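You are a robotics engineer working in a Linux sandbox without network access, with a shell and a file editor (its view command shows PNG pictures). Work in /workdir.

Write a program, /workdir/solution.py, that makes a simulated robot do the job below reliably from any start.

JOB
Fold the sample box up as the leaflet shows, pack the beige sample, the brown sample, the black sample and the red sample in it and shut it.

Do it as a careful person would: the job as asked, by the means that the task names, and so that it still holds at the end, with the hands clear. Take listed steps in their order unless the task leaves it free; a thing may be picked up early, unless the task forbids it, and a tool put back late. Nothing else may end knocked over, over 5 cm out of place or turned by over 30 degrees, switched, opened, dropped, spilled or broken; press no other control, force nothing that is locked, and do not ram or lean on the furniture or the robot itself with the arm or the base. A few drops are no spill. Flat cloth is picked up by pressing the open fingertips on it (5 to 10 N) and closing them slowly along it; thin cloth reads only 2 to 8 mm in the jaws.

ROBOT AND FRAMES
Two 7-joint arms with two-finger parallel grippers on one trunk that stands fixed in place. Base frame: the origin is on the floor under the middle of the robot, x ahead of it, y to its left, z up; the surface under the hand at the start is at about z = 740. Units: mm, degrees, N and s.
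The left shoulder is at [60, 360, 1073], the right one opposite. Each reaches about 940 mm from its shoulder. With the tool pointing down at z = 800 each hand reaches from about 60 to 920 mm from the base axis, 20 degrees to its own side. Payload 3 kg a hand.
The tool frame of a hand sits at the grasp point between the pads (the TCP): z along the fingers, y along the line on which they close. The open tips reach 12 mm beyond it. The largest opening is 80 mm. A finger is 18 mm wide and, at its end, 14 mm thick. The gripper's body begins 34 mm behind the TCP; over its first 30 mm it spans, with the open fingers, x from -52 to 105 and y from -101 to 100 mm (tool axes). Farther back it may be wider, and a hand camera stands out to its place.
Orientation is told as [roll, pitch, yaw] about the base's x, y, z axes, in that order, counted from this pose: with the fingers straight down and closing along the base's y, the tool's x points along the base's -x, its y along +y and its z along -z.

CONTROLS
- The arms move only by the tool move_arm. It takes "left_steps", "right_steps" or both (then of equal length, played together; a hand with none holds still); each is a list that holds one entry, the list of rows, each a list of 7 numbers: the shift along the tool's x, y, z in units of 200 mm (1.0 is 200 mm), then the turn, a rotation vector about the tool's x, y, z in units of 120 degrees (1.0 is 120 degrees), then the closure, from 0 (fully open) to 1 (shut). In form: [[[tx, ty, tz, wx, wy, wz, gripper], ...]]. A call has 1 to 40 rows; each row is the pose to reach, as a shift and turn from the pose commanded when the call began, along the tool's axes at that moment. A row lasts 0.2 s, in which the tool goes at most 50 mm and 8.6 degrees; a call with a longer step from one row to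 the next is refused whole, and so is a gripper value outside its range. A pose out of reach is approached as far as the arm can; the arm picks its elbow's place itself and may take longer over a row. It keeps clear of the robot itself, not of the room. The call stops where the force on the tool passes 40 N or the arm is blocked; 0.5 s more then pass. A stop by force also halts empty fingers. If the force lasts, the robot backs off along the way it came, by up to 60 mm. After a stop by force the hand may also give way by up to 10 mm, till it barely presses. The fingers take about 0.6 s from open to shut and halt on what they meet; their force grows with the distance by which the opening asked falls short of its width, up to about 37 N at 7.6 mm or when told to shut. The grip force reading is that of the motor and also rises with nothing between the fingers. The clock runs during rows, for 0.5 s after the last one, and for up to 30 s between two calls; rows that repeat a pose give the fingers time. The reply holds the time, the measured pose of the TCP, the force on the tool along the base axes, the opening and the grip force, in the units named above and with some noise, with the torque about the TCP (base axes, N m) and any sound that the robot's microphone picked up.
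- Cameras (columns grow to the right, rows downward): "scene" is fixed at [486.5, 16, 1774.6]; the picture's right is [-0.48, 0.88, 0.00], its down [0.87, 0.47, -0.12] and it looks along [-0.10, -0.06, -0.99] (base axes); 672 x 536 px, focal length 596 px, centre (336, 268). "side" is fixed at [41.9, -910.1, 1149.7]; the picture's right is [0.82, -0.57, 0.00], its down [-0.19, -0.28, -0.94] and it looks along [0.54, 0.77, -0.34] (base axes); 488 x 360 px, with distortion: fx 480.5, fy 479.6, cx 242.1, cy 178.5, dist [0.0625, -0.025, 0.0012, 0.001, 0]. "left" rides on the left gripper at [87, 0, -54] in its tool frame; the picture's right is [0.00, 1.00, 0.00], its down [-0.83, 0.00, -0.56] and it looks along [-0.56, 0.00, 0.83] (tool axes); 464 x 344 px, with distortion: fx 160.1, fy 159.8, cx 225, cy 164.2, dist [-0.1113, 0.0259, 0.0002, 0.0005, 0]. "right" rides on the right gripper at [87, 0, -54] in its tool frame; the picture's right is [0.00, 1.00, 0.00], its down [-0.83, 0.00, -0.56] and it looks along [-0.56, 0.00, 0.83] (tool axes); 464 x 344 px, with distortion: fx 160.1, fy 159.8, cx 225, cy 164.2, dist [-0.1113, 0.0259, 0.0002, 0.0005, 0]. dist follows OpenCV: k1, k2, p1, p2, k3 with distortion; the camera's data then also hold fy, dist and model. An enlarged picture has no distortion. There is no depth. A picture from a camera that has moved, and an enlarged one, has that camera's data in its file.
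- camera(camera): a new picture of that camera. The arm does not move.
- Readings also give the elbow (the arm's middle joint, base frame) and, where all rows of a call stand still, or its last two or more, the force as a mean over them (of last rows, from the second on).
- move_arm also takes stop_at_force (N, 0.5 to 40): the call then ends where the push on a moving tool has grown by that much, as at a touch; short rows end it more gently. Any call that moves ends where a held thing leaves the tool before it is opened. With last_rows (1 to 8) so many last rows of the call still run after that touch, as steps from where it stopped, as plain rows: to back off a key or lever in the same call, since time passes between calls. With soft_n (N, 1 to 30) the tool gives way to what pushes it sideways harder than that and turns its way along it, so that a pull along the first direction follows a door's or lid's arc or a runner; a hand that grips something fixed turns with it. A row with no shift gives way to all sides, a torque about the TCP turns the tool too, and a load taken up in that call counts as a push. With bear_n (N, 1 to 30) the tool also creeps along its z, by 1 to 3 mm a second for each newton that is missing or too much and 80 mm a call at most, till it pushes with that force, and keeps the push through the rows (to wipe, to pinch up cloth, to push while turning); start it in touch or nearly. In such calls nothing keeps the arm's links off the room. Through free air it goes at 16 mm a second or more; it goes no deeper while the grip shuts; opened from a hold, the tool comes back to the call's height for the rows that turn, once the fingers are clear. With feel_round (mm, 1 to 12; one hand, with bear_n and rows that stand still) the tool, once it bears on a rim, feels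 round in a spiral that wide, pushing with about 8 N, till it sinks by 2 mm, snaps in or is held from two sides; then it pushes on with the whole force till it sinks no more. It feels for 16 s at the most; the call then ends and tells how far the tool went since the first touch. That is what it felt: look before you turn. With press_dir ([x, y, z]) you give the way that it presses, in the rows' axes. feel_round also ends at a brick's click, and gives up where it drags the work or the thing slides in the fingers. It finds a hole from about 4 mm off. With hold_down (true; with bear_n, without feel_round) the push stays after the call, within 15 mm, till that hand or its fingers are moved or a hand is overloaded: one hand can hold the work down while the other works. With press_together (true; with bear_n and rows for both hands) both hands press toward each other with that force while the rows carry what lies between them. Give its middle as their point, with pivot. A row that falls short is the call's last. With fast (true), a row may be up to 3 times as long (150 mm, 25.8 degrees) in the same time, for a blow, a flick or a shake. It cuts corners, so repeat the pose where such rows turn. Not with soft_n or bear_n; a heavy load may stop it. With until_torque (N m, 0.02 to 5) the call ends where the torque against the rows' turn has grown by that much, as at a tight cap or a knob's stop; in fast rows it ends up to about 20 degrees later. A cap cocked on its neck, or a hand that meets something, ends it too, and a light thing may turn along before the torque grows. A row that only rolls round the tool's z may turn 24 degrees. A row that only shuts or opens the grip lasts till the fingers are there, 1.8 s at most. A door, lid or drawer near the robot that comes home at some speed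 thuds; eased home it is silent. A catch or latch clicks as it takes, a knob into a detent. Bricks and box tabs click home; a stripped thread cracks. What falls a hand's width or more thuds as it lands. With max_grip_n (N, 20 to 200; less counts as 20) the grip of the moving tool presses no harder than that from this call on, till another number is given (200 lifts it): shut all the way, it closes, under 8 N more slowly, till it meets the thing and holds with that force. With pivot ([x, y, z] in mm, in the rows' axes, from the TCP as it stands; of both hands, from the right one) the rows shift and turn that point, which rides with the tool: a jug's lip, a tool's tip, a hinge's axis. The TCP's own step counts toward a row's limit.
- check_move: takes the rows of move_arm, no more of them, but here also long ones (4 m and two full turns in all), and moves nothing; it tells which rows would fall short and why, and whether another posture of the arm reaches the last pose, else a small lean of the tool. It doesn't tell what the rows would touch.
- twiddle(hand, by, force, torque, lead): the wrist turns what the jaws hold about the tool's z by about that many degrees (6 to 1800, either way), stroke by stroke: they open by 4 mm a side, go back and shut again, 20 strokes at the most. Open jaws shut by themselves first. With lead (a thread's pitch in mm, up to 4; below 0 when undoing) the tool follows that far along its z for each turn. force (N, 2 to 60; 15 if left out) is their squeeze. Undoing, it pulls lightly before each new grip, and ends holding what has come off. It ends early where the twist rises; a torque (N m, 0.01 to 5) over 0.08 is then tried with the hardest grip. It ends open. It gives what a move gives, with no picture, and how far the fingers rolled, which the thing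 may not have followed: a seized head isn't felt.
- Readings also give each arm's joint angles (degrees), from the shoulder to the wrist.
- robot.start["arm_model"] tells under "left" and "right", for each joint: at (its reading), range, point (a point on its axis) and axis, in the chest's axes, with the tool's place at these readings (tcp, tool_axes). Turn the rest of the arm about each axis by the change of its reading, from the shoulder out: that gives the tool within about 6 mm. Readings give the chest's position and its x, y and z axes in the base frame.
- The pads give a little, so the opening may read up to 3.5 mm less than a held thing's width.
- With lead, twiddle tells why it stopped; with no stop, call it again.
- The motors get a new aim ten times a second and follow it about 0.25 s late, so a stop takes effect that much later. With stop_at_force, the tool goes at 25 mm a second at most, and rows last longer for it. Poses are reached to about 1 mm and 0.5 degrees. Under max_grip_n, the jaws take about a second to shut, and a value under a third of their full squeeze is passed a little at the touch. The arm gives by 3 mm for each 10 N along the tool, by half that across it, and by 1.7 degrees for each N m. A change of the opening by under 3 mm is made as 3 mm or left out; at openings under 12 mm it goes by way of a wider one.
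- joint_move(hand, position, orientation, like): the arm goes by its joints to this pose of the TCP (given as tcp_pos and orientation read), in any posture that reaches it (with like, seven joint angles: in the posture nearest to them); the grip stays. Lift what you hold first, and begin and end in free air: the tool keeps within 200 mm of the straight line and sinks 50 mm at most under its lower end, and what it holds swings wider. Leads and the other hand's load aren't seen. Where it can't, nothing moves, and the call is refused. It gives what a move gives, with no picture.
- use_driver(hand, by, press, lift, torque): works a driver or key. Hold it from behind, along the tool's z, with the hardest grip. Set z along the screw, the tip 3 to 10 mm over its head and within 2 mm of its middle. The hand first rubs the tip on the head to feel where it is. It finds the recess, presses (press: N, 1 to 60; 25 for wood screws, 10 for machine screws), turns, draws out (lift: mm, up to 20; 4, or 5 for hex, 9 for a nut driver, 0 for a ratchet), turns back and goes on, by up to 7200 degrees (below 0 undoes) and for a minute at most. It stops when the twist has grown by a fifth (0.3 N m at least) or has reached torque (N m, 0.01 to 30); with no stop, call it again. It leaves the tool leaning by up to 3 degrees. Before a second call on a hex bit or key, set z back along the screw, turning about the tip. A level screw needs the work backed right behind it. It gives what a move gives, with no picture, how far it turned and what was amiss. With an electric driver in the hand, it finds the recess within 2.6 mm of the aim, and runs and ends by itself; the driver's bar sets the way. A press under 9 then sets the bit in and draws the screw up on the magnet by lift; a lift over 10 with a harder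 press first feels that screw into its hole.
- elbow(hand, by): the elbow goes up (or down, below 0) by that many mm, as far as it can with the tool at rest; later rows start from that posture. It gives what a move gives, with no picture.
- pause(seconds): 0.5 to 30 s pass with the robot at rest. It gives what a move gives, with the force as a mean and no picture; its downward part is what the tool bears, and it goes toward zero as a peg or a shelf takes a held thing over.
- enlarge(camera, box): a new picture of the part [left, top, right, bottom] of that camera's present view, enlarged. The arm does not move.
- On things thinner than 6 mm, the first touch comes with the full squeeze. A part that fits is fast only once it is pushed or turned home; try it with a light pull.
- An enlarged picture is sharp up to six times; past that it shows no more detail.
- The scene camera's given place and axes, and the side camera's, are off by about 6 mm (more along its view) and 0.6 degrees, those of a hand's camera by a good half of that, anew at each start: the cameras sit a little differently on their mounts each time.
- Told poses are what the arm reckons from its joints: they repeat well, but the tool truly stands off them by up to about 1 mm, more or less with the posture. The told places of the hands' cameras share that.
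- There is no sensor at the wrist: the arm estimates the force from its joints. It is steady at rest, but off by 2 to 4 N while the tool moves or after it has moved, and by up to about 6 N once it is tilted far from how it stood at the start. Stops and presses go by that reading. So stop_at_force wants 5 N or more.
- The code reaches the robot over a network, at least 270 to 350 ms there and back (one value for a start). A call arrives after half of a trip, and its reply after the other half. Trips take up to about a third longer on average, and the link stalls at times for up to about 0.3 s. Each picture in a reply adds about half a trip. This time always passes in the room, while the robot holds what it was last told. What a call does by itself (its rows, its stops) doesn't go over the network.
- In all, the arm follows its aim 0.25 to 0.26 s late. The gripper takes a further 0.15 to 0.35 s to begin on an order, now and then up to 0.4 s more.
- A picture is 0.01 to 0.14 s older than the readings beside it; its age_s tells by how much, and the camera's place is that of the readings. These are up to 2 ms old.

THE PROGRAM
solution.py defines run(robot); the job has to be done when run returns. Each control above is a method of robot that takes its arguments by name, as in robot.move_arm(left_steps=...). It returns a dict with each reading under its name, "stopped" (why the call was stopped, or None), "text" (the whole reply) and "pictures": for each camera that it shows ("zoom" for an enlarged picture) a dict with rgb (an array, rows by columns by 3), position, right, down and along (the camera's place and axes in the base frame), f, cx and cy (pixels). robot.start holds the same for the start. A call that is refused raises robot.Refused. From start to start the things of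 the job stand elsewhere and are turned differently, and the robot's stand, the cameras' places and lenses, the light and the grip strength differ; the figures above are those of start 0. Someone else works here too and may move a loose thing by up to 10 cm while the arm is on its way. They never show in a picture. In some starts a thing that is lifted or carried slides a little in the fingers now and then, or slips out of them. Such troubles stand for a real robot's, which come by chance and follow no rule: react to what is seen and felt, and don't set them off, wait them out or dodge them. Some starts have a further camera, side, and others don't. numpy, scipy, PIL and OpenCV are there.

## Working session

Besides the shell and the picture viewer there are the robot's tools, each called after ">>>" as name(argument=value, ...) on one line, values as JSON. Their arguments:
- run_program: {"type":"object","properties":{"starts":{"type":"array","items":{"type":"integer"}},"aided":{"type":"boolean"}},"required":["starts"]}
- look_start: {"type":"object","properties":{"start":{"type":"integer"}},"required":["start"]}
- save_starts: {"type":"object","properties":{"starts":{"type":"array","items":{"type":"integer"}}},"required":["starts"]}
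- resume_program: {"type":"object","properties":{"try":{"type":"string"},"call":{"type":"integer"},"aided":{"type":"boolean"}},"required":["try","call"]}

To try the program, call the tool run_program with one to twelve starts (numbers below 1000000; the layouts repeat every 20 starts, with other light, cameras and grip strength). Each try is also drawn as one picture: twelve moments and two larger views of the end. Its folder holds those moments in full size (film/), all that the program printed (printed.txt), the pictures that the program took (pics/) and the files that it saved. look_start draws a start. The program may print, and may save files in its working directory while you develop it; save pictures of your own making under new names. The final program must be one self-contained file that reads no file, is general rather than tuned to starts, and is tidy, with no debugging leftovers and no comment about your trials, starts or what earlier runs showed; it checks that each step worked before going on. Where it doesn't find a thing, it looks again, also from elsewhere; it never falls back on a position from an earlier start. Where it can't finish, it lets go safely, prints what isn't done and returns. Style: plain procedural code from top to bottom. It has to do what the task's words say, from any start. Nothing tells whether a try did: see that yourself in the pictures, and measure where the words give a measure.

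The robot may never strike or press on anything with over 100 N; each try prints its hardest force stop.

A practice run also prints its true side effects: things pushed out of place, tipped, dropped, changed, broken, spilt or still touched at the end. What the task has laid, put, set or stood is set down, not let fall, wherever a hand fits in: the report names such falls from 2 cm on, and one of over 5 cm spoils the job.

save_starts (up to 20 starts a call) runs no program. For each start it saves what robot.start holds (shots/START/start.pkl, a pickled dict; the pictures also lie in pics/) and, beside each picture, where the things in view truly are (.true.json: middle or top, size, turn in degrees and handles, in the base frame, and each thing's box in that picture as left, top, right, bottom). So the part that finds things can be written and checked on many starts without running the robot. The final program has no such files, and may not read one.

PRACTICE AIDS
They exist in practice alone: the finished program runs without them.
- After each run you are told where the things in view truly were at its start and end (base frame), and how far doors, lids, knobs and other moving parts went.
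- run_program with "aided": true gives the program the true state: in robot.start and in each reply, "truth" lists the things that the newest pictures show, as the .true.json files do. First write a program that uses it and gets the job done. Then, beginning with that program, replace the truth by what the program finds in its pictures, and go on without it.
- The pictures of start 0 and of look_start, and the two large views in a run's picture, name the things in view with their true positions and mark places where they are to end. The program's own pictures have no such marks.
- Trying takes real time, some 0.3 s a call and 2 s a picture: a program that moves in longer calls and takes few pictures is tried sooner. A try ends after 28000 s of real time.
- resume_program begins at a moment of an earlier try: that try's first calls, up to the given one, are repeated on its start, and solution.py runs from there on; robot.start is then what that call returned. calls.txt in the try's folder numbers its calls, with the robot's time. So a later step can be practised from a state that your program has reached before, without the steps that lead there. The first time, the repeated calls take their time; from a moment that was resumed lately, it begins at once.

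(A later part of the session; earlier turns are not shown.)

View /tmp/leaf.png

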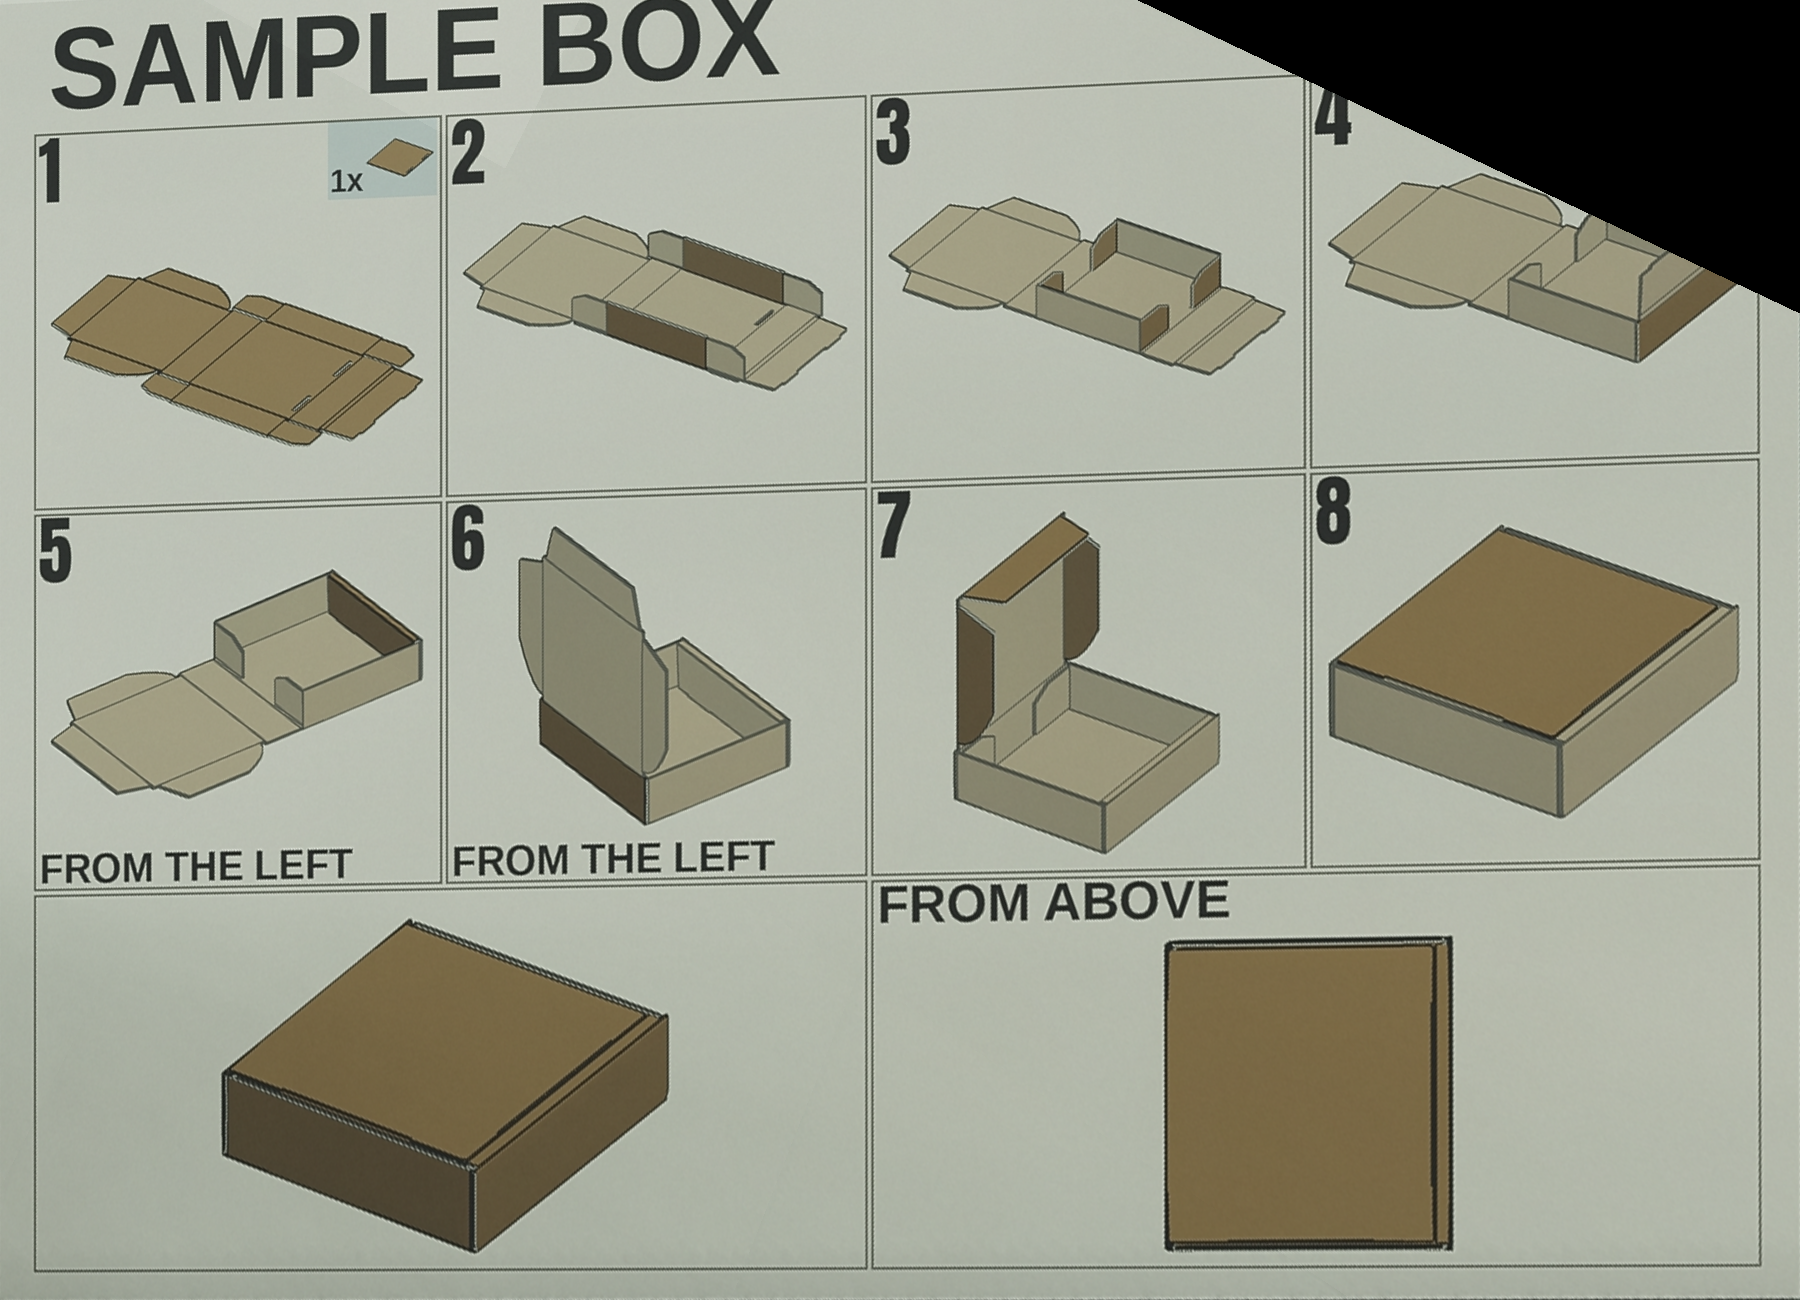

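>>> run_program(starts=[100,101,102,105,106,108,111,113,114,115,118,119], aided=false)

```text
start 100: the program ran to its end; ended at 852 s after 397 calls; force stops 4, the hardest at 40 N; side effects: none; picture: runs/060_start100/film.png
truly, at the start (base frame, mm): sample box middle [405.0, -167.0, 741.0], turned -169.0 degrees; sample middle [653.0, 170.0, 749.0], turned -1.0 degrees; sample box inside top [406.0, -168.0, 743.0], turned -169.0 degrees; sample middle [431.0, 160.0, 749.0], turned -92.0 degrees; sample middle [575.0, 78.0, 749.0], turned 35.0 degrees; sample middle [629.0, -69.0, 749.0], turned -152.0 degrees; leaflet middle [727.0, -374.0, 873.0], turned -98.0 degrees; sample box left back ear middle [533.0, -248.0, 741.0], turned to 0.0 degrees (shut 90.0, open 0.0); sample box left lid wing middle [544.0, -352.0, 741.0], turned to 0.0 degrees (shut 90.0, open 0.0); sample box left side middle [513.0, -145.0, 741.0], turned to 0.0 degrees (shut 90.0, open 0.0); sample box back wall middle [426.0, -270.0, 741.0], turned to -0.0 degrees (shut 90.0, open 0.0); sample box lid middle [445.0, -368.0, 741.0], turned to 0.0 degrees (shut 90.0, open 0.0); sample box left front ear middle [492.0, -40.0, 741.0], turned to -0.0 degrees (shut 90.0, open 0.0); sample box lid flap middle [464.0, -462.0, 741.0], turned to 0.0 degrees (shut 90.0, open 0.0); sample box front wall middle [385.0, -63.0, 741.0], turned to -0.0 degrees (shut 90.0, open 0.0); sample box right back ear middle [318.0, -291.0, 741.0], turned to 0.0 degrees (shut 90.0, open 0.0)
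truly, at the end (base frame, mm): sample box middle [413.0, -12.0, 741.0], turned 180.0 degrees; sample middle [362.0, -3.0, 752.0], turned 90.0 degrees; sample box inside top [413.0, -13.0, 743.0], turned 180.0 degrees; sample middle [413.0, -5.0, 752.0], turned -91.0 degrees; sample middle [466.0, -6.0, 752.0], turned 89.0 degrees; sample middle [413.0, -63.0, 752.0], turned 180.0 degrees; sample box wall top middle [413.0, 67.0, 789.0], turned to 86.9 degrees (shut 90.0, open 0.0); sample box left front ear middle [471.0, 67.0, 765.0], turned to 89.6 degrees (shut 90.0, open 0.0); sample box front wall middle [413.0, 70.0, 765.0], turned to 89.4 degrees (shut 90.0, open 0.0); sample box lid flap middle [413.0, 58.0, 773.0], turned to 87.8 degrees (shut 90.0, open 0.0); leaflet middle [727.0, -374.0, 873.0], turned -98.0 degrees; sample box inner wall middle [413.0, 63.0, 766.0], turned to 92.2 degrees (shut 90.0, open 0.0); sample box right front ear middle [356.0, 67.0, 765.0], turned to 89.6 degrees (shut 90.0, open 0.0); sample box lid middle [413.0, -19.0, 790.0], turned to 91.6 degrees (shut 90.0, open 0.0); sample box left lid wing middle [495.0, -16.0, 772.0], turned to 90.2 degrees (shut 90.0, open 0.0); sample box left side middle [500.0, -12.0, 765.0], turned to 89.4 degrees (shut 90.0, open 0.0)
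truly, parts that move: sample box left back ear turns from 90 (shut) to 0 (open) degrees: 0 at the start, -49.3 to 155.7 on the way, 89.4 at the end; sample box left lid wing turns from 90 (shut) to 0 (open) degrees: 0 at the start, 0 to 153.1 on the way, 90.2 at the end; sample box left side turns from 90 (shut) to 0 (open) degrees: 0 at the start, 0 to 152 on the way, 89.4 at the end; sample box back wall turns from 90 (shut) to 0 (open) degrees: -0 at the start, -0.2 to 90.6 on the way, 87.2 at the end; sample box lid turns from 90 (shut) to 0 (open) degrees: 0 at the start, -0.7 to 92.1 on the way, 91.6 at the end; sample box left front ear turns from 90 (shut) to 0 (open) degrees: -0 at the start, -49.3 to 156.3 on the way, 89.6 at the end; sample box lid flap turns from 90 (shut) to 0 (open) degrees: 0 at the start, 0 to 131.7 on the way, 87.8 at the end; sample box front wall turns from 90 (shut) to 0 (open) degrees: -0 at the start, -0 to 91.1 on the way, 89.4 at the end
The box is folded, packed and shut.

start 101: the program ran to its end; ended at 929 s after 440 calls; force stops 7, the hardest at 43 N; side effects: none; picture: runs/060_start101/film.png
truly, at the start (base frame, mm): sample box middle [358.0, -285.0, 741.0], turned -177.0 degrees; sample middle [443.0, -17.0, 749.0], turned -157.0 degrees; sample box inside top [358.0, -287.0, 743.0], turned -177.0 degrees; sample middle [361.0, 87.0, 749.0], turned -63.0 degrees; sample middle [345.0, 219.0, 749.0], turned 116.0 degrees; sample middle [609.0, 140.0, 749.0], turned 36.0 degrees; leaflet middle [734.0, -181.0, 873.0], turned -90.0 degrees; sample box left side middle [468.0, -280.0, 741.0], turned to 0.0 degrees (shut 90.0, open 0.0); sample box left back ear middle [473.0, -384.0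, 741.0], turned to 0.0 degrees (shut 90.0, open 0.0); sample box left front ear middle [463.0, -172.0, 741.0], turned to -0.0 degrees (shut 90.0, open 0.0); sample box left lid wing middle [468.0, -488.0, 741.0], turned to 0.0 degrees (shut 90.0, open 0.0); sample box back wall middle [363.0, -390.0, 741.0], turned to -0.0 degrees (shut 90.0, open 0.0); sample box front wall middle [353.0, -180.0, 741.0], turned to -0.0 degrees (shut 90.0, open 0.0); sample box lid middle [368.0, -490.0, 741.0], turned to 0.0 degrees (shut 90.0, open 0.0); sample box wall top middle [352.0, -153.0, 741.0], turned to -0.0 degrees (shut 90.0, open 0.0); sample box inner wall middle [351.0, -126.0, 741.0], turned to 0.0 degrees (shut 90.0, open 0.0)
truly, at the end (base frame, mm): sample box middle [402.0, -7.0, 741.0], turned 179.0 degrees; sample middle [350.0, 3.0, 752.0], turned -91.0 degrees; sample box inside top [401.0, -8.0, 743.0], turned 179.0 degrees; sample middle [401.0, 2.0, 752.0], turned -91.0 degrees; sample middle [454.0, 0.0, 752.0], turned 88.0 degrees; sample middle [402.0, -58.0, 752.0], turned -1.0 degrees; sample box wall top middle [402.0, 72.0, 789.0], turned to 81.4 degrees (shut 90.0, open 0.0); sample box left front ear middle [460.0, 71.0, 765.0], turned to 89.6 degrees (shut 90.0, open 0.0); sample box front wall middle [403.0, 75.0, 765.0], turned to 89.5 degrees (shut 90.0, open 0.0); sample box inner wall middle [402.0, 68.0, 766.0], turned to 97.7 degrees (shut 90.0, open 0.0); sample box lid flap middle [402.0, 64.0, 763.0], turned to 85.4 degrees (shut 90.0, open 0.0); sample box right front ear middle [345.0, 73.0, 765.0], turned to 89.6 degrees (shut 90.0, open 0.0); sample box lid middle [401.0, -13.0, 785.0], turned to 94.4 degrees (shut 90.0, open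 0.0); sample box left side middle [488.0, -8.0, 765.0], turned to 89.7 degrees (shut 90.0, open 0.0); sample box left lid wing middle [484.0, -12.0, 767.0], turned to 89.3 degrees (shut 90.0, open 0.0); sample box right side middle [315.0, -6.0, 765.0], turned to 89.6 degrees (shut 90.0, open 0.0)
truly, parts that move: sample box left side turns from 90 (shut) to 0 (open) degrees: 0 at the start, 0 to 152.4 on the way, 89.7 at the end; sample box left back ear turns from 90 (shut) to 0 (open) degrees: 0 at the start, -50.6 to 155.7 on the way, 89.4 at the end; sample box left front ear turns from 90 (shut) to 0 (open) degrees: -0 at the start, -50.6 to 157.4 on the way, 89.6 at the end; sample box left lid wing turns from 90 (shut) to 0 (open) degrees: 0 at the start, 0 to 151.7 on the way, 89.3 at the end; sample box back wall turns from 90 (shut) to 0 (open) degrees: -0 at the start, -0.2 to 90.6 on the way, 88 at the end; sample box front wall turns from 90 (shut) to 0 (open) degrees: -0 at the start, -0 to 90.5 on the way, 89.5 at the end; sample box lid turns from 90 (shut) to 0 (open) degrees: 0 at the start, -0.8 to 94.4 on the way, 94.4 at the end; sample box wall top turns from 90 (shut) to 0 (open) degrees: -0 at the start, -0.5 to 98.1 on the way, 81.4 at the end
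pack the black sample: the sample slipped out of the fingers
The box is folded, packed and shut.

start 102: the program ran to its end; ended at 844 s after 410 calls; force stops 1, the hardest at 40 N; side effects: none; picture: runs/060_start102/film.png
truly, at the start (base frame, mm): sample box middle [542.0, -235.0, 741.0], turned 179.0 degrees; sample middle [728.0, 211.0, 749.0], turned 142.0 degrees; sample box inside top [542.0, -236.0, 743.0], turned 179.0 degrees; sample middle [499.0, 140.0, 749.0], turned -111.0 degrees; sample middle [535.0, 24.0, 749.0], turned 73.0 degrees; sample middle [801.0, 21.0, 749.0], turned -41.0 degrees; sample box back wall middle [540.0, -340.0, 741.0], turned to -0.0 degrees (shut 90.0, open 0.0); sample box right side middle [432.0, -233.0, 741.0], turned to -0.0 degrees (shut 90.0, open 0.0); sample box left side middle [652.0, -237.0, 741.0], turned to 0.0 degrees (shut 90.0, open 0.0); sample box front wall middle [544.0, -129.0, 741.0], turned to -0.0 degrees (shut 90.0, open 0.0); sample box right back ear middle [430.0, -337.0, 741.0], turned to 0.0 degrees (shut 90.0, open 0.0); sample box left back ear middle [650.0, -341.0, 741.0], turned to 0.0 degrees (shut 90.0, open 0.0); sample box wall top middle [545.0, -102.0, 741.0], turned to -0.0 degrees (shut 90.0, open 0.0); sample box right front ear middle [434.0, -125.0, 741.0], turned to -0.0 degrees (shut 90.0, open 0.0); sample box left front ear middle [654.0, -129.0, 741.0], turned to -0.0 degrees (shut 90.0, open 0.0); sample box lid middle [538.0, -440.0, 741.0], turned to 0.0 degrees (shut 90.0, open 0.0)
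truly, at the end (base frame, mm): sample box middle [549.0, -16.0, 741.0], turned 178.0 degrees; sample middle [494.0, -6.0, 752.0], turned -92.0 degrees; sample box inside top [549.0, -18.0, 743.0], turned 178.0 degrees; sample middle [548.0, -7.0, 752.0], turned -91.0 degrees; sample middle [602.0, -10.0, 752.0], turned 86.0 degrees; sample middle [546.0, -69.0, 752.0], turned -2.0 degrees; sample box wall top middle [551.0, 62.0, 789.0], turned to 88.0 degrees (shut 90.0, open 0.0); sample box front wall middle [552.0, 66.0, 765.0], turned to 89.4 degrees (shut 90.0, open 0.0); sample box lid flap middle [551.0, 54.0, 771.0], turned to 87.4 degrees (shut 90.0, open 0.0); sample box inner wall middle [551.0, 59.0, 766.0], turned to 91.1 degrees (shut 90.0, open 0.0); sample box right front ear middle [494.0, 64.0, 765.0], turned to 89.6 degrees (shut 90.0, open 0.0); sample box left front ear middle [609.0, 60.0, 765.0], turned to 89.6 degrees (shut 90.0, open 0.0); sample box lid middle [548.0, -23.0, 789.0], turned to 92.0 degrees (shut 90.0, open 0.0); sample box right lid wing middle [467.0, -17.0, 771.0], turned to 90.2 degrees (shut 90.0, open 0.0); sample box right side middle [462.0, -13.0, 765.0], turned to 89.5 degrees (shut 90.0, open 0.0); sample box left lid wing middle [630.0, -23.0, 771.0], turned to 91.2 degrees (shut 90.0, open 0.0)
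truly, parts that move: sample box back wall turns from 90 (shut) to 0 (open) degrees: -0 at the start, -0.2 to 90.6 on the way, 87.2 at the end; sample box right side turns from 90 (shut) to 0 (open) degrees: -0 at the start, -0 to 148.9 on the way, 89.5 at the end; sample box left side turns from 90 (shut) to 0 (open) degrees: 0 at the start, 0 to 146.7 on the way, 89.5 at the end; sample box front wall turns from 90 (shut) to 0 (open) degrees: -0 at the start, -0 to 91 on the way, 89.4 at the end; sample box right back ear turns from 90 (shut) to 0 (open) degrees: 0 at the start, -37.1 to 154 on the way, 89.4 at the end; sample box left back ear turns from 90 (shut) to 0 (open) degrees: 0 at the start, -27.9 to 156.4 on the way, 89.4 at the end; sample box wall top turns from 90 (shut) to 0 (open) degrees: -0 at the start, -0.4 to 98 on the way, 88 at the end; sample box right front ear turns from 90 (shut) to 0 (open) degrees: -0 at the start, -37.1 to 157.6 on the way, 89.6 at the end
move the beige sample aside: the sample slipped out of the fingers
The box is folded, packed and shut.

start 105: the program ran to its end; ended at 994 s after 472 calls; force stops 8, the hardest at 51 N; side effects: none; picture: runs/060_start105/film.png
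truly, at the start (base frame, mm): sample box middle [388.0, -197.0, 741.0], turned 174.0 degrees; sample middle [542.0, 206.0, 749.0], turned 38.0 degrees; sample box inside top [388.0, -199.0, 743.0], turned 174.0 degrees; sample middle [336.0, 262.0, 749.0], turned 175.0 degrees; sample middle [448.0, 137.0, 749.0], turned 74.0 degrees; sample middle [356.0, 118.0, 749.0], turned -160.0 degrees; sample box left side middle [498.0, -209.0, 741.0], turned to 0.0 degrees (shut 90.0, open 0.0); leaflet middle [706.0, -83.0, 873.0], turned -83.0 degrees; sample box left back ear middle [486.0, -313.0, 741.0], turned to 0.0 degrees (shut 90.0, open 0.0); sample box left front ear middle [509.0, -102.0, 741.0], turned to -0.0 degrees (shut 90.0, open 0.0); sample box back wall middle [377.0, -302.0, 741.0], turned to -0.0 degrees (shut 90.0, open 0.0); sample box left lid wing middle [465.0, -415.0, 741.0], turned to 0.0 degrees (shut 90.0, open 0.0); sample box front wall middle [400.0, -92.0, 741.0], turned to -0.0 degrees (shut 90.0, open 0.0); sample box wall top middle [403.0, -66.0, 741.0], turned to -0.0 degrees (shut 90.0, open 0.0); sample box inner wall middle [406.0, -39.0, 741.0], turned to 0.0 degrees (shut 90.0, open 0.0); sample box lid middle [366.0, -401.0, 741.0], turned to 0.0 degrees (shut 90.0, open 0.0)
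truly, at the end (base frame, mm): sample box middle [379.0, 4.0, 741.0], turned 180.0 degrees; sample middle [326.0, 13.0, 752.0], turned 89.0 degrees; sample box inside top [379.0, 2.0, 743.0], turned 180.0 degrees; sample middle [380.0, 13.0, 752.0], turned -90.0 degrees; sample middle [433.0, 12.0, 752.0], turned 91.0 degrees; sample middle [379.0, -47.0, 752.0], turned 180.0 degrees; sample box wall top middle [379.0, 82.0, 789.0], turned to 87.8 degrees (shut 90.0, open 0.0); sample box left front ear middle [436.0, 82.0, 765.0], turned to 89.6 degrees (shut 90.0, open 0.0); sample box front wall middle [379.0, 85.0, 765.0], turned to 89.4 degrees (shut 90.0, open 0.0); sample box inner wall middle [379.0, 78.0, 766.0], turned to 91.3 degrees (shut 90.0, open 0.0); sample box lid flap middle [379.0, 74.0, 764.0], turned to 85.1 degrees (shut 90.0, open 0.0); sample box right front ear middle [322.0, 82.0, 765.0], turned to 89.6 degrees (shut 90.0, open 0.0); sample box left side middle [466.0, 3.0, 765.0], turned to 89.7 degrees (shut 90.0, open 0.0); sample box left lid wing middle [461.0, -1.0, 768.0], turned to 90.5 degrees (shut 90.0, open 0.0); sample box lid middle [379.0, -3.0, 786.0], turned to 94.5 degrees (shut 90.0, open 0.0); sample box right lid wing middle [297.0, -1.0, 768.0], turned to 90.6 degrees (shut 90.0, open 0.0)
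truly, parts that move: sample box left side turns from 90 (shut) to 0 (open) degrees: 0 at the start, 0 to 152.6 on the way, 89.7 at the end; sample box left back ear turns from 90 (shut) to 0 (open) degrees: 0 at the start, -51.3 to 156.4 on the way, 89.4 at the end; sample box left front ear turns from 90 (shut) to 0 (open) degrees: -0 at the start, -51.3 to 158.9 on the way, 89.6 at the end; sample box back wall turns from 90 (shut) to 0 (open) degrees: -0 at the start, -0.2 to 90.6 on the way, 87.4 at the end; sample box left lid wing turns from 90 (shut) to 0 (open) degrees: 0 at the start, 0 to 154.1 on the way, 90.5 at the end; sample box front wall turns from 90 (shut) to 0 (open) degrees: -0 at the start, -0 to 90.5 on the way, 89.4 at the end; sample box wall top turns from 90 (shut) to 0 (open) degrees: -0 at the start, -0.5 to 98.2 on the way, 87.8 at the end; sample box inner wall turns from 90 (shut) to 0 (open) degrees: 0 at the start, 0 to 110.2 on the way, 91.3 at the end
fold a side up: stopped (left hand): the force on the tool passed its limit at 40 N (the readings are from after the stop); the commanded pose is now the measured one
fold a front ear in: stopped in row 3 (left hand): the force on the tool passed its limit at 51 N (the readings are from after the stop); the commanded pose is now the measured one
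fold a front ear in: stopped in row 3 (left hand): the force on the tool passed its limit at 44 N (the readings are from after the stop); the commanded pose is now the measured one
The box is folded, packed and shut.

start 106: the program ran to its end; ended at 890 s after 413 calls; force stops 1, the hardest at 40 N; side effects: none; picture: runs/060_start106/film.png
truly, at the start (base frame, mm): sample box middle [465.0, -190.0, 741.0], turned 167.0 degrees; sample middle [649.0, 236.0, 749.0], turned 5.0 degrees; sample box inside top [465.0, -192.0, 743.0], turned 167.0 degrees; sample middle [546.0, 210.0, 749.0], turned 87.0 degrees; sample middle [479.0, 102.0, 749.0], turned -43.0 degrees; sample middle [355.0, 128.0, 749.0], turned 2.0 degrees; sample box left back ear middle [549.0, -317.0, 741.0], turned to 0.0 degrees (shut 90.0, open 0.0); sample box left side middle [573.0, -215.0, 741.0], turned to 0.0 degrees (shut 90.0, open 0.0); sample box back wall middle [442.0, -293.0, 741.0], turned to -0.0 degrees (shut 90.0, open 0.0); sample box left lid wing middle [517.0, -416.0, 741.0], turned to 0.0 degrees (shut 90.0, open 0.0); sample box lid middle [420.0, -390.0, 741.0], turned to 0.0 degrees (shut 90.0, open 0.0); sample box left front ear middle [597.0, -110.0, 741.0], turned to -0.0 degrees (shut 90.0, open 0.0); sample box front wall middle [489.0, -88.0, 741.0], turned to -0.0 degrees (shut 90.0, open 0.0); sample box right back ear middle [335.0, -268.0, 741.0], turned to 0.0 degrees (shut 90.0, open 0.0); sample box right side middle [358.0, -166.0, 741.0], turned to 0.0 degrees (shut 90.0, open 0.0); sample box wall top middle [495.0, -61.0, 741.0], turned to -0.0 degrees (shut 90.0, open 0.0)
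truly, at the end (base frame, mm): sample box middle [493.0, -14.0, 741.0], turned 179.0 degrees; sample middle [441.0, -4.0, 752.0], turned 89.0 degrees; sample box inside top [493.0, -15.0, 743.0], turned 179.0 degrees; sample middle [495.0, -5.0, 752.0], turned 89.0 degrees; sample middle [547.0, -5.0, 752.0], turned 89.0 degrees; sample middle [493.0, -64.0, 752.0], turned -1.0 degrees; sample box wall top middle [495.0, 65.0, 789.0], turned to 87.8 degrees (shut 90.0, open 0.0); sample box front wall middle [495.0, 68.0, 765.0], turned to 89.4 degrees (shut 90.0, open 0.0); sample box inner wall middle [495.0, 61.0, 766.0], turned to 91.3 degrees (shut 90.0, open 0.0); sample box right front ear middle [438.0, 66.0, 765.0], turned to 89.6 degrees (shut 90.0, open 0.0); sample box lid flap middle [495.0, 56.0, 765.0], turned to 85.4 degrees (shut 90.0, open 0.0); sample box left front ear middle [553.0, 63.0, 765.0], turned to 89.6 degrees (shut 90.0, open 0.0); sample box lid middle [493.0, -21.0, 786.0], turned to 94.3 degrees (shut 90.0, open 0.0); sample box right side middle [407.0, -12.0, 765.0], turned to 89.9 degrees (shut 90.0, open 0.0); sample box right lid wing middle [411.0, -17.0, 768.0], turned to 89.8 degrees (shut 90.0, open 0.0); sample box left side middle [580.0, -16.0, 765.0], turned to 89.6 degrees (shut 90.0, open 0.0)
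truly, parts that move: sample box left back ear turns from 90 (shut) to 0 (open) degrees: 0 at the start, -45.9 to 157.5 on the way, 89.4 at the end; sample box left side turns from 90 (shut) to 0 (open) degrees: 0 at the start, 0 to 151.1 on the way, 89.6 at the end; sample box back wall turns from 90 (shut) to 0 (open) degrees: -0 at the start, -0.1 to 90.6 on the way, 87.4 at the end; sample box left lid wing turns from 90 (shut) to 0 (open) degrees: 0 at the start, 0 to 153.8 on the way, 90.6 at the end; sample box lid turns from 90 (shut) to 0 (open) degrees: 0 at the start, -0.8 to 94.5 on the way, 94.3 at the end; sample box left front ear turns from 90 (shut) to 0 (open) degrees: -0 at the start, -45.9 to 155.4 on the way, 89.6 at the end; sample box front wall turns from 90 (shut) to 0 (open) degrees: -0 at the start, -0 to 90.6 on the way, 89.4 at the end; sample box right back ear turns from 90 (shut) to 0 (open) degrees: 0 at the start, -60 to 158.3 on the way, 89.4 at the end
pack the red sample: the sample slipped out of the fingers
The box is folded, packed and shut.

start 108: the program ran to its end; ended at 875 s after 416 calls; force stops 1, the hardest at 40 N; side effects: none; picture: runs/060_start108/film.png
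truly, at the start (base frame, mm): sample box middle [550.0, -262.0, 741.0], turned -162.0 degrees; sample middle [358.0, 60.0, 749.0], turned -27.0 degrees; sample box inside top [551.0, -264.0, 743.0], turned -162.0 degrees; sample middle [400.0, 184.0, 749.0], turned 35.0 degrees; sample middle [514.0, 247.0, 749.0], turned 149.0 degrees; sample middle [602.0, 67.0, 749.0], turned 66.0 degrees; sample box front wall middle [518.0, -162.0, 741.0], turned to -0.0 degrees (shut 90.0, open 0.0); sample box wall top middle [510.0, -136.0, 741.0], turned to -0.0 degrees (shut 90.0, open 0.0); sample box inner wall middle [502.0, -111.0, 741.0], turned to 0.0 degrees (shut 90.0, open 0.0); sample box right front ear middle [413.0, -193.0, 741.0], turned to -0.0 degrees (shut 90.0, open 0.0); sample box right side middle [445.0, -296.0, 741.0], turned to 0.0 degrees (shut 90.0, open 0.0); sample box left front ear middle [623.0, -127.0, 741.0], turned to -0.0 degrees (shut 90.0, open 0.0); sample box left side middle [655.0, -229.0, 741.0], turned to 0.0 degrees (shut 90.0, open 0.0); sample box back wall middle [582.0, -363.0, 741.0], turned to -0.0 degrees (shut 90.0, open 0.0); sample box right back ear middle [478.0, -395.0, 741.0], turned to 0.0 degrees (shut 90.0, open 0.0); sample box left back ear middle [687.0, -329.0, 741.0], turned to 0.0 degrees (shut 90.0, open 0.0)
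truly, at the end (base frame, mm): sample box middle [444.0, -11.0, 741.0], turned 179.0 degrees; sample middle [391.0, -3.0, 752.0], turned 89.0 degrees; sample box inside top [444.0, -12.0, 743.0], turned 179.0 degrees; sample middle [445.0, -3.0, 752.0], turned 89.0 degrees; sample middle [499.0, -5.0, 752.0], turned -91.0 degrees; sample middle [444.0, -63.0, 752.0], turned -1.0 degrees; sample box wall top middle [445.0, 68.0, 789.0], turned to 87.2 degrees (shut 90.0, open 0.0); sample box front wall middle [445.0, 71.0, 765.0], turned to 89.4 degrees (shut 90.0, open 0.0); sample box left front ear middle [503.0, 67.0, 765.0], turned to 89.6 degrees (shut 90.0, open 0.0); sample box lid flap middle [445.0, 60.0, 770.0], turned to 87.2 degrees (shut 90.0, open 0.0); sample box inner wall middle [445.0, 64.0, 766.0], turned to 91.9 degrees (shut 90.0, open 0.0); sample box right front ear middle [388.0, 68.0, 765.0], turned to 89.6 degrees (shut 90.0, open 0.0); sample box lid middle [444.0, -18.0, 789.0], turned to 92.3 degrees (shut 90.0, open 0.0); sample box left lid wing middle [526.0, -16.0, 771.0], turned to 90.4 degrees (shut 90.0, open 0.0); sample box left side middle [531.0, -12.0, 765.0], turned to 89.5 degrees (shut 90.0, open 0.0); sample box right lid wing middle [363.0, -14.0, 771.0], turned to 91.4 degrees (shut 90.0, open 0.0)
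truly, parts that move: sample box front wall turns from 90 (shut) to 0 (open) degrees: -0 at the start, -0 to 91.4 on the way, 89.4 at the end; sample box wall top turns from 90 (shut) to 0 (open) degrees: -0 at the start, -0.4 to 97.8 on the way, 87.2 at the end; sample box inner wall turns from 90 (shut) to 0 (open) degrees: 0 at the start, 0 to 109.6 on the way, 91.9 at the end; sample box right front ear turns from 90 (shut) to 0 (open) degrees: -0 at the start, -49 to 155.1 on the way, 89.6 at the end; sample box right side turns from 90 (shut) to 0 (open) degrees: 0 at the start, 0 to 151.9 on the way, 89.7 at the end; sample box left front ear turns from 90 (shut) to 0 (open) degrees: -0 at the start, -50.4 to 158.1 on the way, 89.6 at the end; sample box left side turns from 90 (shut) to 0 (open) degrees: 0 at the start, 0 to 152.4 on the way, 89.5 at the end; sample box back wall turns from 90 (shut) to 0 (open) degrees: -0 at the start, -0.2 to 90.6 on the way, 87.3 at the end
The box is folded, packed and shut.

start 111: the program ran to its end; ended at 945 s after 455 calls; force stops 2, the hardest at 40 N; side effects: none; picture: runs/060_start111/film.png
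truly, at the start (base frame, mm): sample box middle [454.0, -85.0, 741.0], turned -178.0 degrees; sample middle [551.0, 307.0, 749.0], turned 173.0 degrees; sample box inside top [454.0, -87.0, 743.0], turned -178.0 degrees; sample middle [514.0, 168.0, 749.0], turned -95.0 degrees; sample middle [594.0, 212.0, 749.0], turned -107.0 degrees; sample middle [687.0, 142.0, 749.0], turned -83.0 degrees; sample box left side middle [564.0, -82.0, 741.0], turned to 0.0 degrees (shut 90.0, open 0.0); sample box front wall middle [450.0, 20.0, 741.0], turned to -0.0 degrees (shut 90.0, open 0.0); sample box inner wall middle [449.0, 73.0, 741.0], turned to 0.0 degrees (shut 90.0, open 0.0); sample box back wall middle [457.0, -190.0, 741.0], turned to -0.0 degrees (shut 90.0, open 0.0); sample box wall top middle [449.0, 47.0, 741.0], turned to -0.0 degrees (shut 90.0, open 0.0); sample box left front ear middle [560.0, 26.0, 741.0], turned to -0.0 degrees (shut 90.0, open 0.0); sample box right side middle [343.0, -88.0, 741.0], turned to 0.0 degrees (shut 90.0, open 0.0); sample box left back ear middle [567.0, -186.0, 741.0], turned to 0.0 degrees (shut 90.0, open 0.0); sample box right front ear middle [340.0, 19.0, 741.0], turned to -0.0 degrees (shut 90.0, open 0.0); sample box right back ear middle [347.0, -193.0, 741.0], turned to 0.0 degrees (shut 90.0, open 0.0)
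truly, at the end (base frame, mm): sample box middle [454.0, -23.0, 741.0], turned 179.0 degrees; sample middle [406.0, -15.0, 752.0], turned -92.0 degrees; sample box inside top [454.0, -25.0, 743.0], turned 179.0 degrees; sample middle [473.0, -20.0, 752.0], turned -93.0 degrees; sample middle [510.0, 172.0, 749.0], turned -97.0 degrees; sample middle [759.0, 213.0, 749.0], turned -82.0 degrees; sample box lid flap middle [448.0, -260.0, 876.0], turned to 77.3 degrees (shut 90.0, open 0.0); sample box lid middle [449.0, -205.0, 814.0], turned to -0.7 degrees (shut 90.0, open 0.0); sample box left lid wing middle [532.0, -199.0, 830.0], turned to 89.9 degrees (shut 90.0, open 0.0); sample box right lid wing middle [368.0, -195.0, 830.0], turned to 90.0 degrees (shut 90.0, open 0.0); sample box wall top middle [455.0, 55.0, 789.0], turned to 88.3 degrees (shut 90.0, open 0.0); sample box front wall middle [456.0, 58.0, 765.0], turned to 89.4 degrees (shut 90.0, open 0.0); sample box inner wall middle [455.0, 51.0, 766.0], turned to 90.8 degrees (shut 90.0, open 0.0); sample box left front ear middle [513.0, 54.0, 765.0], turned to 89.6 degrees (shut 90.0, open 0.0); sample box right front ear middle [398.0, 56.0, 765.0], turned to 89.6 degrees (shut 90.0, open 0.0); sample box back wall middle [451.0, -124.0, 755.0], turned to 36.3 degrees (shut 90.0, open 0.0)
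truly, parts that move: sample box left side turns from 90 (shut) to 0 (open) degrees: 0 at the start, 0 to 148.2 on the way, 89.2 at the end; sample box front wall turns from 90 (shut) to 0 (open) degrees: -0 at the start, -0 to 92.1 on the way, 89.4 at the end; sample box inner wall turns from 90 (shut) to 0 (open) degrees: 0 at the start, 0 to 107.9 on the way, 90.8 at the end; sample box back wall turns from 90 (shut) to 0 (open) degrees: -0 at the start, -0.2 to 88.4 on the way, 36.3 at the end; sample box wall top turns from 90 (shut) to 0 (open) degrees: -0 at the start, -0.4 to 97.4 on the way, 88.3 at the end; sample box left front ear turns from 90 (shut) to 0 (open) degrees: -0 at the start, -34.3 to 153.4 on the way, 89.6 at the end; sample box right side turns from 90 (shut) to 0 (open) degrees: 0 at the start, 0 to 154 on the way, 89.8 at the end; sample box left back ear turns from 90 (shut) to 0 (open) degrees: 0 at the start, -34.3 to 154.8 on the way, 84.5 at the end
pack the black sample: the box was not seen clearly
pack the black sample: the sample finds no room in the box
pack the black sample: the sample finds no room in the box
pack the black sample: the sample finds no room in the box
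pack the black sample: the sample slipped out of the fingers
Stopped: could not pack the black sample.  Not done: packing the samples, shutting the lid.

start 113: the program ran to its end; ended at 917 s after 453 calls; force stops 2, the hardest at 40 N; side effects: none; picture: runs/060_start113/film.png
truly, at the start (base frame, mm): sample box middle [531.0, -254.0, 741.0], turned -177.0 degrees; sample middle [401.0, 0.0, 749.0], turned 82.0 degrees; sample box inside top [532.0, -256.0, 743.0], turned -177.0 degrees; sample middle [296.0, -169.0, 749.0], turned -83.0 degrees; sample middle [512.0, 185.0, 749.0], turned 21.0 degrees; sample middle [522.0, 97.0, 749.0], turned 40.0 degrees; sample box back wall middle [536.0, -359.0, 741.0], turned to -0.0 degrees (shut 90.0, open 0.0); sample box left back ear middle [646.0, -353.0, 741.0], turned to 0.0 degrees (shut 90.0, open 0.0); sample box left side middle [642.0, -249.0, 741.0], turned to 0.0 degrees (shut 90.0, open 0.0); leaflet middle [793.0, -260.0, 873.0], turned -77.0 degrees; sample box right back ear middle [426.0, -363.0, 741.0], turned to 0.0 degrees (shut 90.0, open 0.0); sample box lid middle [541.0, -459.0, 741.0], turned to 0.0 degrees (shut 90.0, open 0.0); sample box right side middle [421.0, -259.0, 741.0], turned to 0.0 degrees (shut 90.0, open 0.0); sample box left lid wing middle [641.0, -457.0, 741.0], turned to 0.0 degrees (shut 90.0, open 0.0); sample box front wall middle [527.0, -149.0, 741.0], turned to -0.0 degrees (shut 90.0, open 0.0); sample box right lid wing middle [441.0, -467.0, 741.0], turned to 0.0 degrees (shut 90.0, open 0.0)
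truly, at the end (base frame, mm): sample box middle [435.0, -17.0, 741.0], turned -180.0 degrees; sample middle [382.0, -7.0, 752.0], turned 88.0 degrees; sample box inside top [435.0, -18.0, 743.0], turned -180.0 degrees; sample middle [435.0, -7.0, 752.0], turned -90.0 degrees; sample middle [490.0, -7.0, 752.0], turned 90.0 degrees; sample middle [435.0, -66.0, 752.0], turned 0.0 degrees; sample box wall top middle [435.0, 62.0, 789.0], turned to 88.5 degrees (shut 90.0, open 0.0); sample box front wall middle [435.0, 65.0, 765.0], turned to 89.4 degrees (shut 90.0, open 0.0); sample box left front ear middle [492.0, 62.0, 765.0], turned to 89.6 degrees (shut 90.0, open 0.0); sample box lid flap middle [435.0, 53.0, 772.0], turned to 87.6 degrees (shut 90.0, open 0.0); sample box inner wall middle [435.0, 58.0, 766.0], turned to 90.6 degrees (shut 90.0, open 0.0); sample box right front ear middle [377.0, 62.0, 765.0], turned to 89.6 degrees (shut 90.0, open 0.0); sample box lid middle [435.0, -24.0, 790.0], turned to 91.8 degrees (shut 90.0, open 0.0); sample box left lid wing middle [517.0, -21.0, 772.0], turned to 89.3 degrees (shut 90.0, open 0.0); sample box left side middle [522.0, -17.0, 765.0], turned to 89.5 degrees (shut 90.0, open 0.0); sample box right lid wing middle [353.0, -21.0, 772.0], turned to 90.7 degrees (shut 90.0, open 0.0)
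truly, parts that move: sample box back wall turns from 90 (shut) to 0 (open) degrees: -0 at the start, -0.2 to 90.6 on the way, 87.2 at the end; sample box left back ear turns from 90 (shut) to 0 (open) degrees: 0 at the start, -36.3 to 157 on the way, 89.4 at the end; sample box left side turns from 90 (shut) to 0 (open) degrees: 0 at the start, 0 to 148.7 on the way, 89.5 at the end; sample box right back ear turns from 90 (shut) to 0 (open) degrees: 0 at the start, -52 to 154 on the way, 89.4 at the end; sample box lid turns from 90 (shut) to 0 (open) degrees: 0 at the start, -0.8 to 92.8 on the way, 91.8 at the end; sample box right side turns from 90 (shut) to 0 (open) degrees: 0 at the start, 0 to 152.7 on the way, 89.5 at the end; sample box left lid wing turns from 90 (shut) to 0 (open) degrees: 0 at the start, 0 to 151.7 on the way, 89.3 at the end; sample box front wall turns from 90 (shut) to 0 (open) degrees: -0 at the start, -0 to 91.5 on the way, 89.4 at the end
pack the red sample: the sample slipped out of the fingers
pack the red sample: the sample slipped out of the fingers
pack the red sample: the sample slipped out of the fingers
The box is folded, packed and shut.

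start 114: the program ran to its end; ended at 795 s after 380 calls; force stops 1, the hardest at 40 N; side effects: none; picture: runs/060_start114/film.png
truly, at the start (base frame, mm): sample box middle [477.0, -167.0, 741.0], turned -172.0 degrees; sample middle [431.0, 154.0, 749.0], turned 164.0 degrees; sample box inside top [478.0, -169.0, 743.0], turned -172.0 degrees; sample middle [498.0, 349.0, 749.0], turned 42.0 degrees; sample middle [571.0, 117.0, 749.0], turned 178.0 degrees; sample middle [577.0, 233.0, 749.0], turned 134.0 degrees; sample box left side middle [586.0, -152.0, 741.0], turned to 0.0 degrees (shut 90.0, open 0.0); leaflet middle [814.0, -52.0, 873.0], turned -97.0 degrees; sample box left back ear middle [600.0, -256.0, 741.0], turned to 0.0 degrees (shut 90.0, open 0.0); sample box left front ear middle [572.0, -46.0, 741.0], turned to -0.0 degrees (shut 90.0, open 0.0); sample box back wall middle [491.0, -271.0, 741.0], turned to -0.0 degrees (shut 90.0, open 0.0); sample box front wall middle [463.0, -63.0, 741.0], turned to -0.0 degrees (shut 90.0, open 0.0); sample box wall top middle [460.0, -36.0, 741.0], turned to -0.0 degrees (shut 90.0, open 0.0); sample box left lid wing middle [604.0, -360.0, 741.0], turned to 0.0 degrees (shut 90.0, open 0.0); sample box inner wall middle [456.0, -10.0, 741.0], turned to 0.0 degrees (shut 90.0, open 0.0); sample box lid middle [505.0, -370.0, 741.0], turned to 0.0 degrees (shut 90.0, open 0.0)
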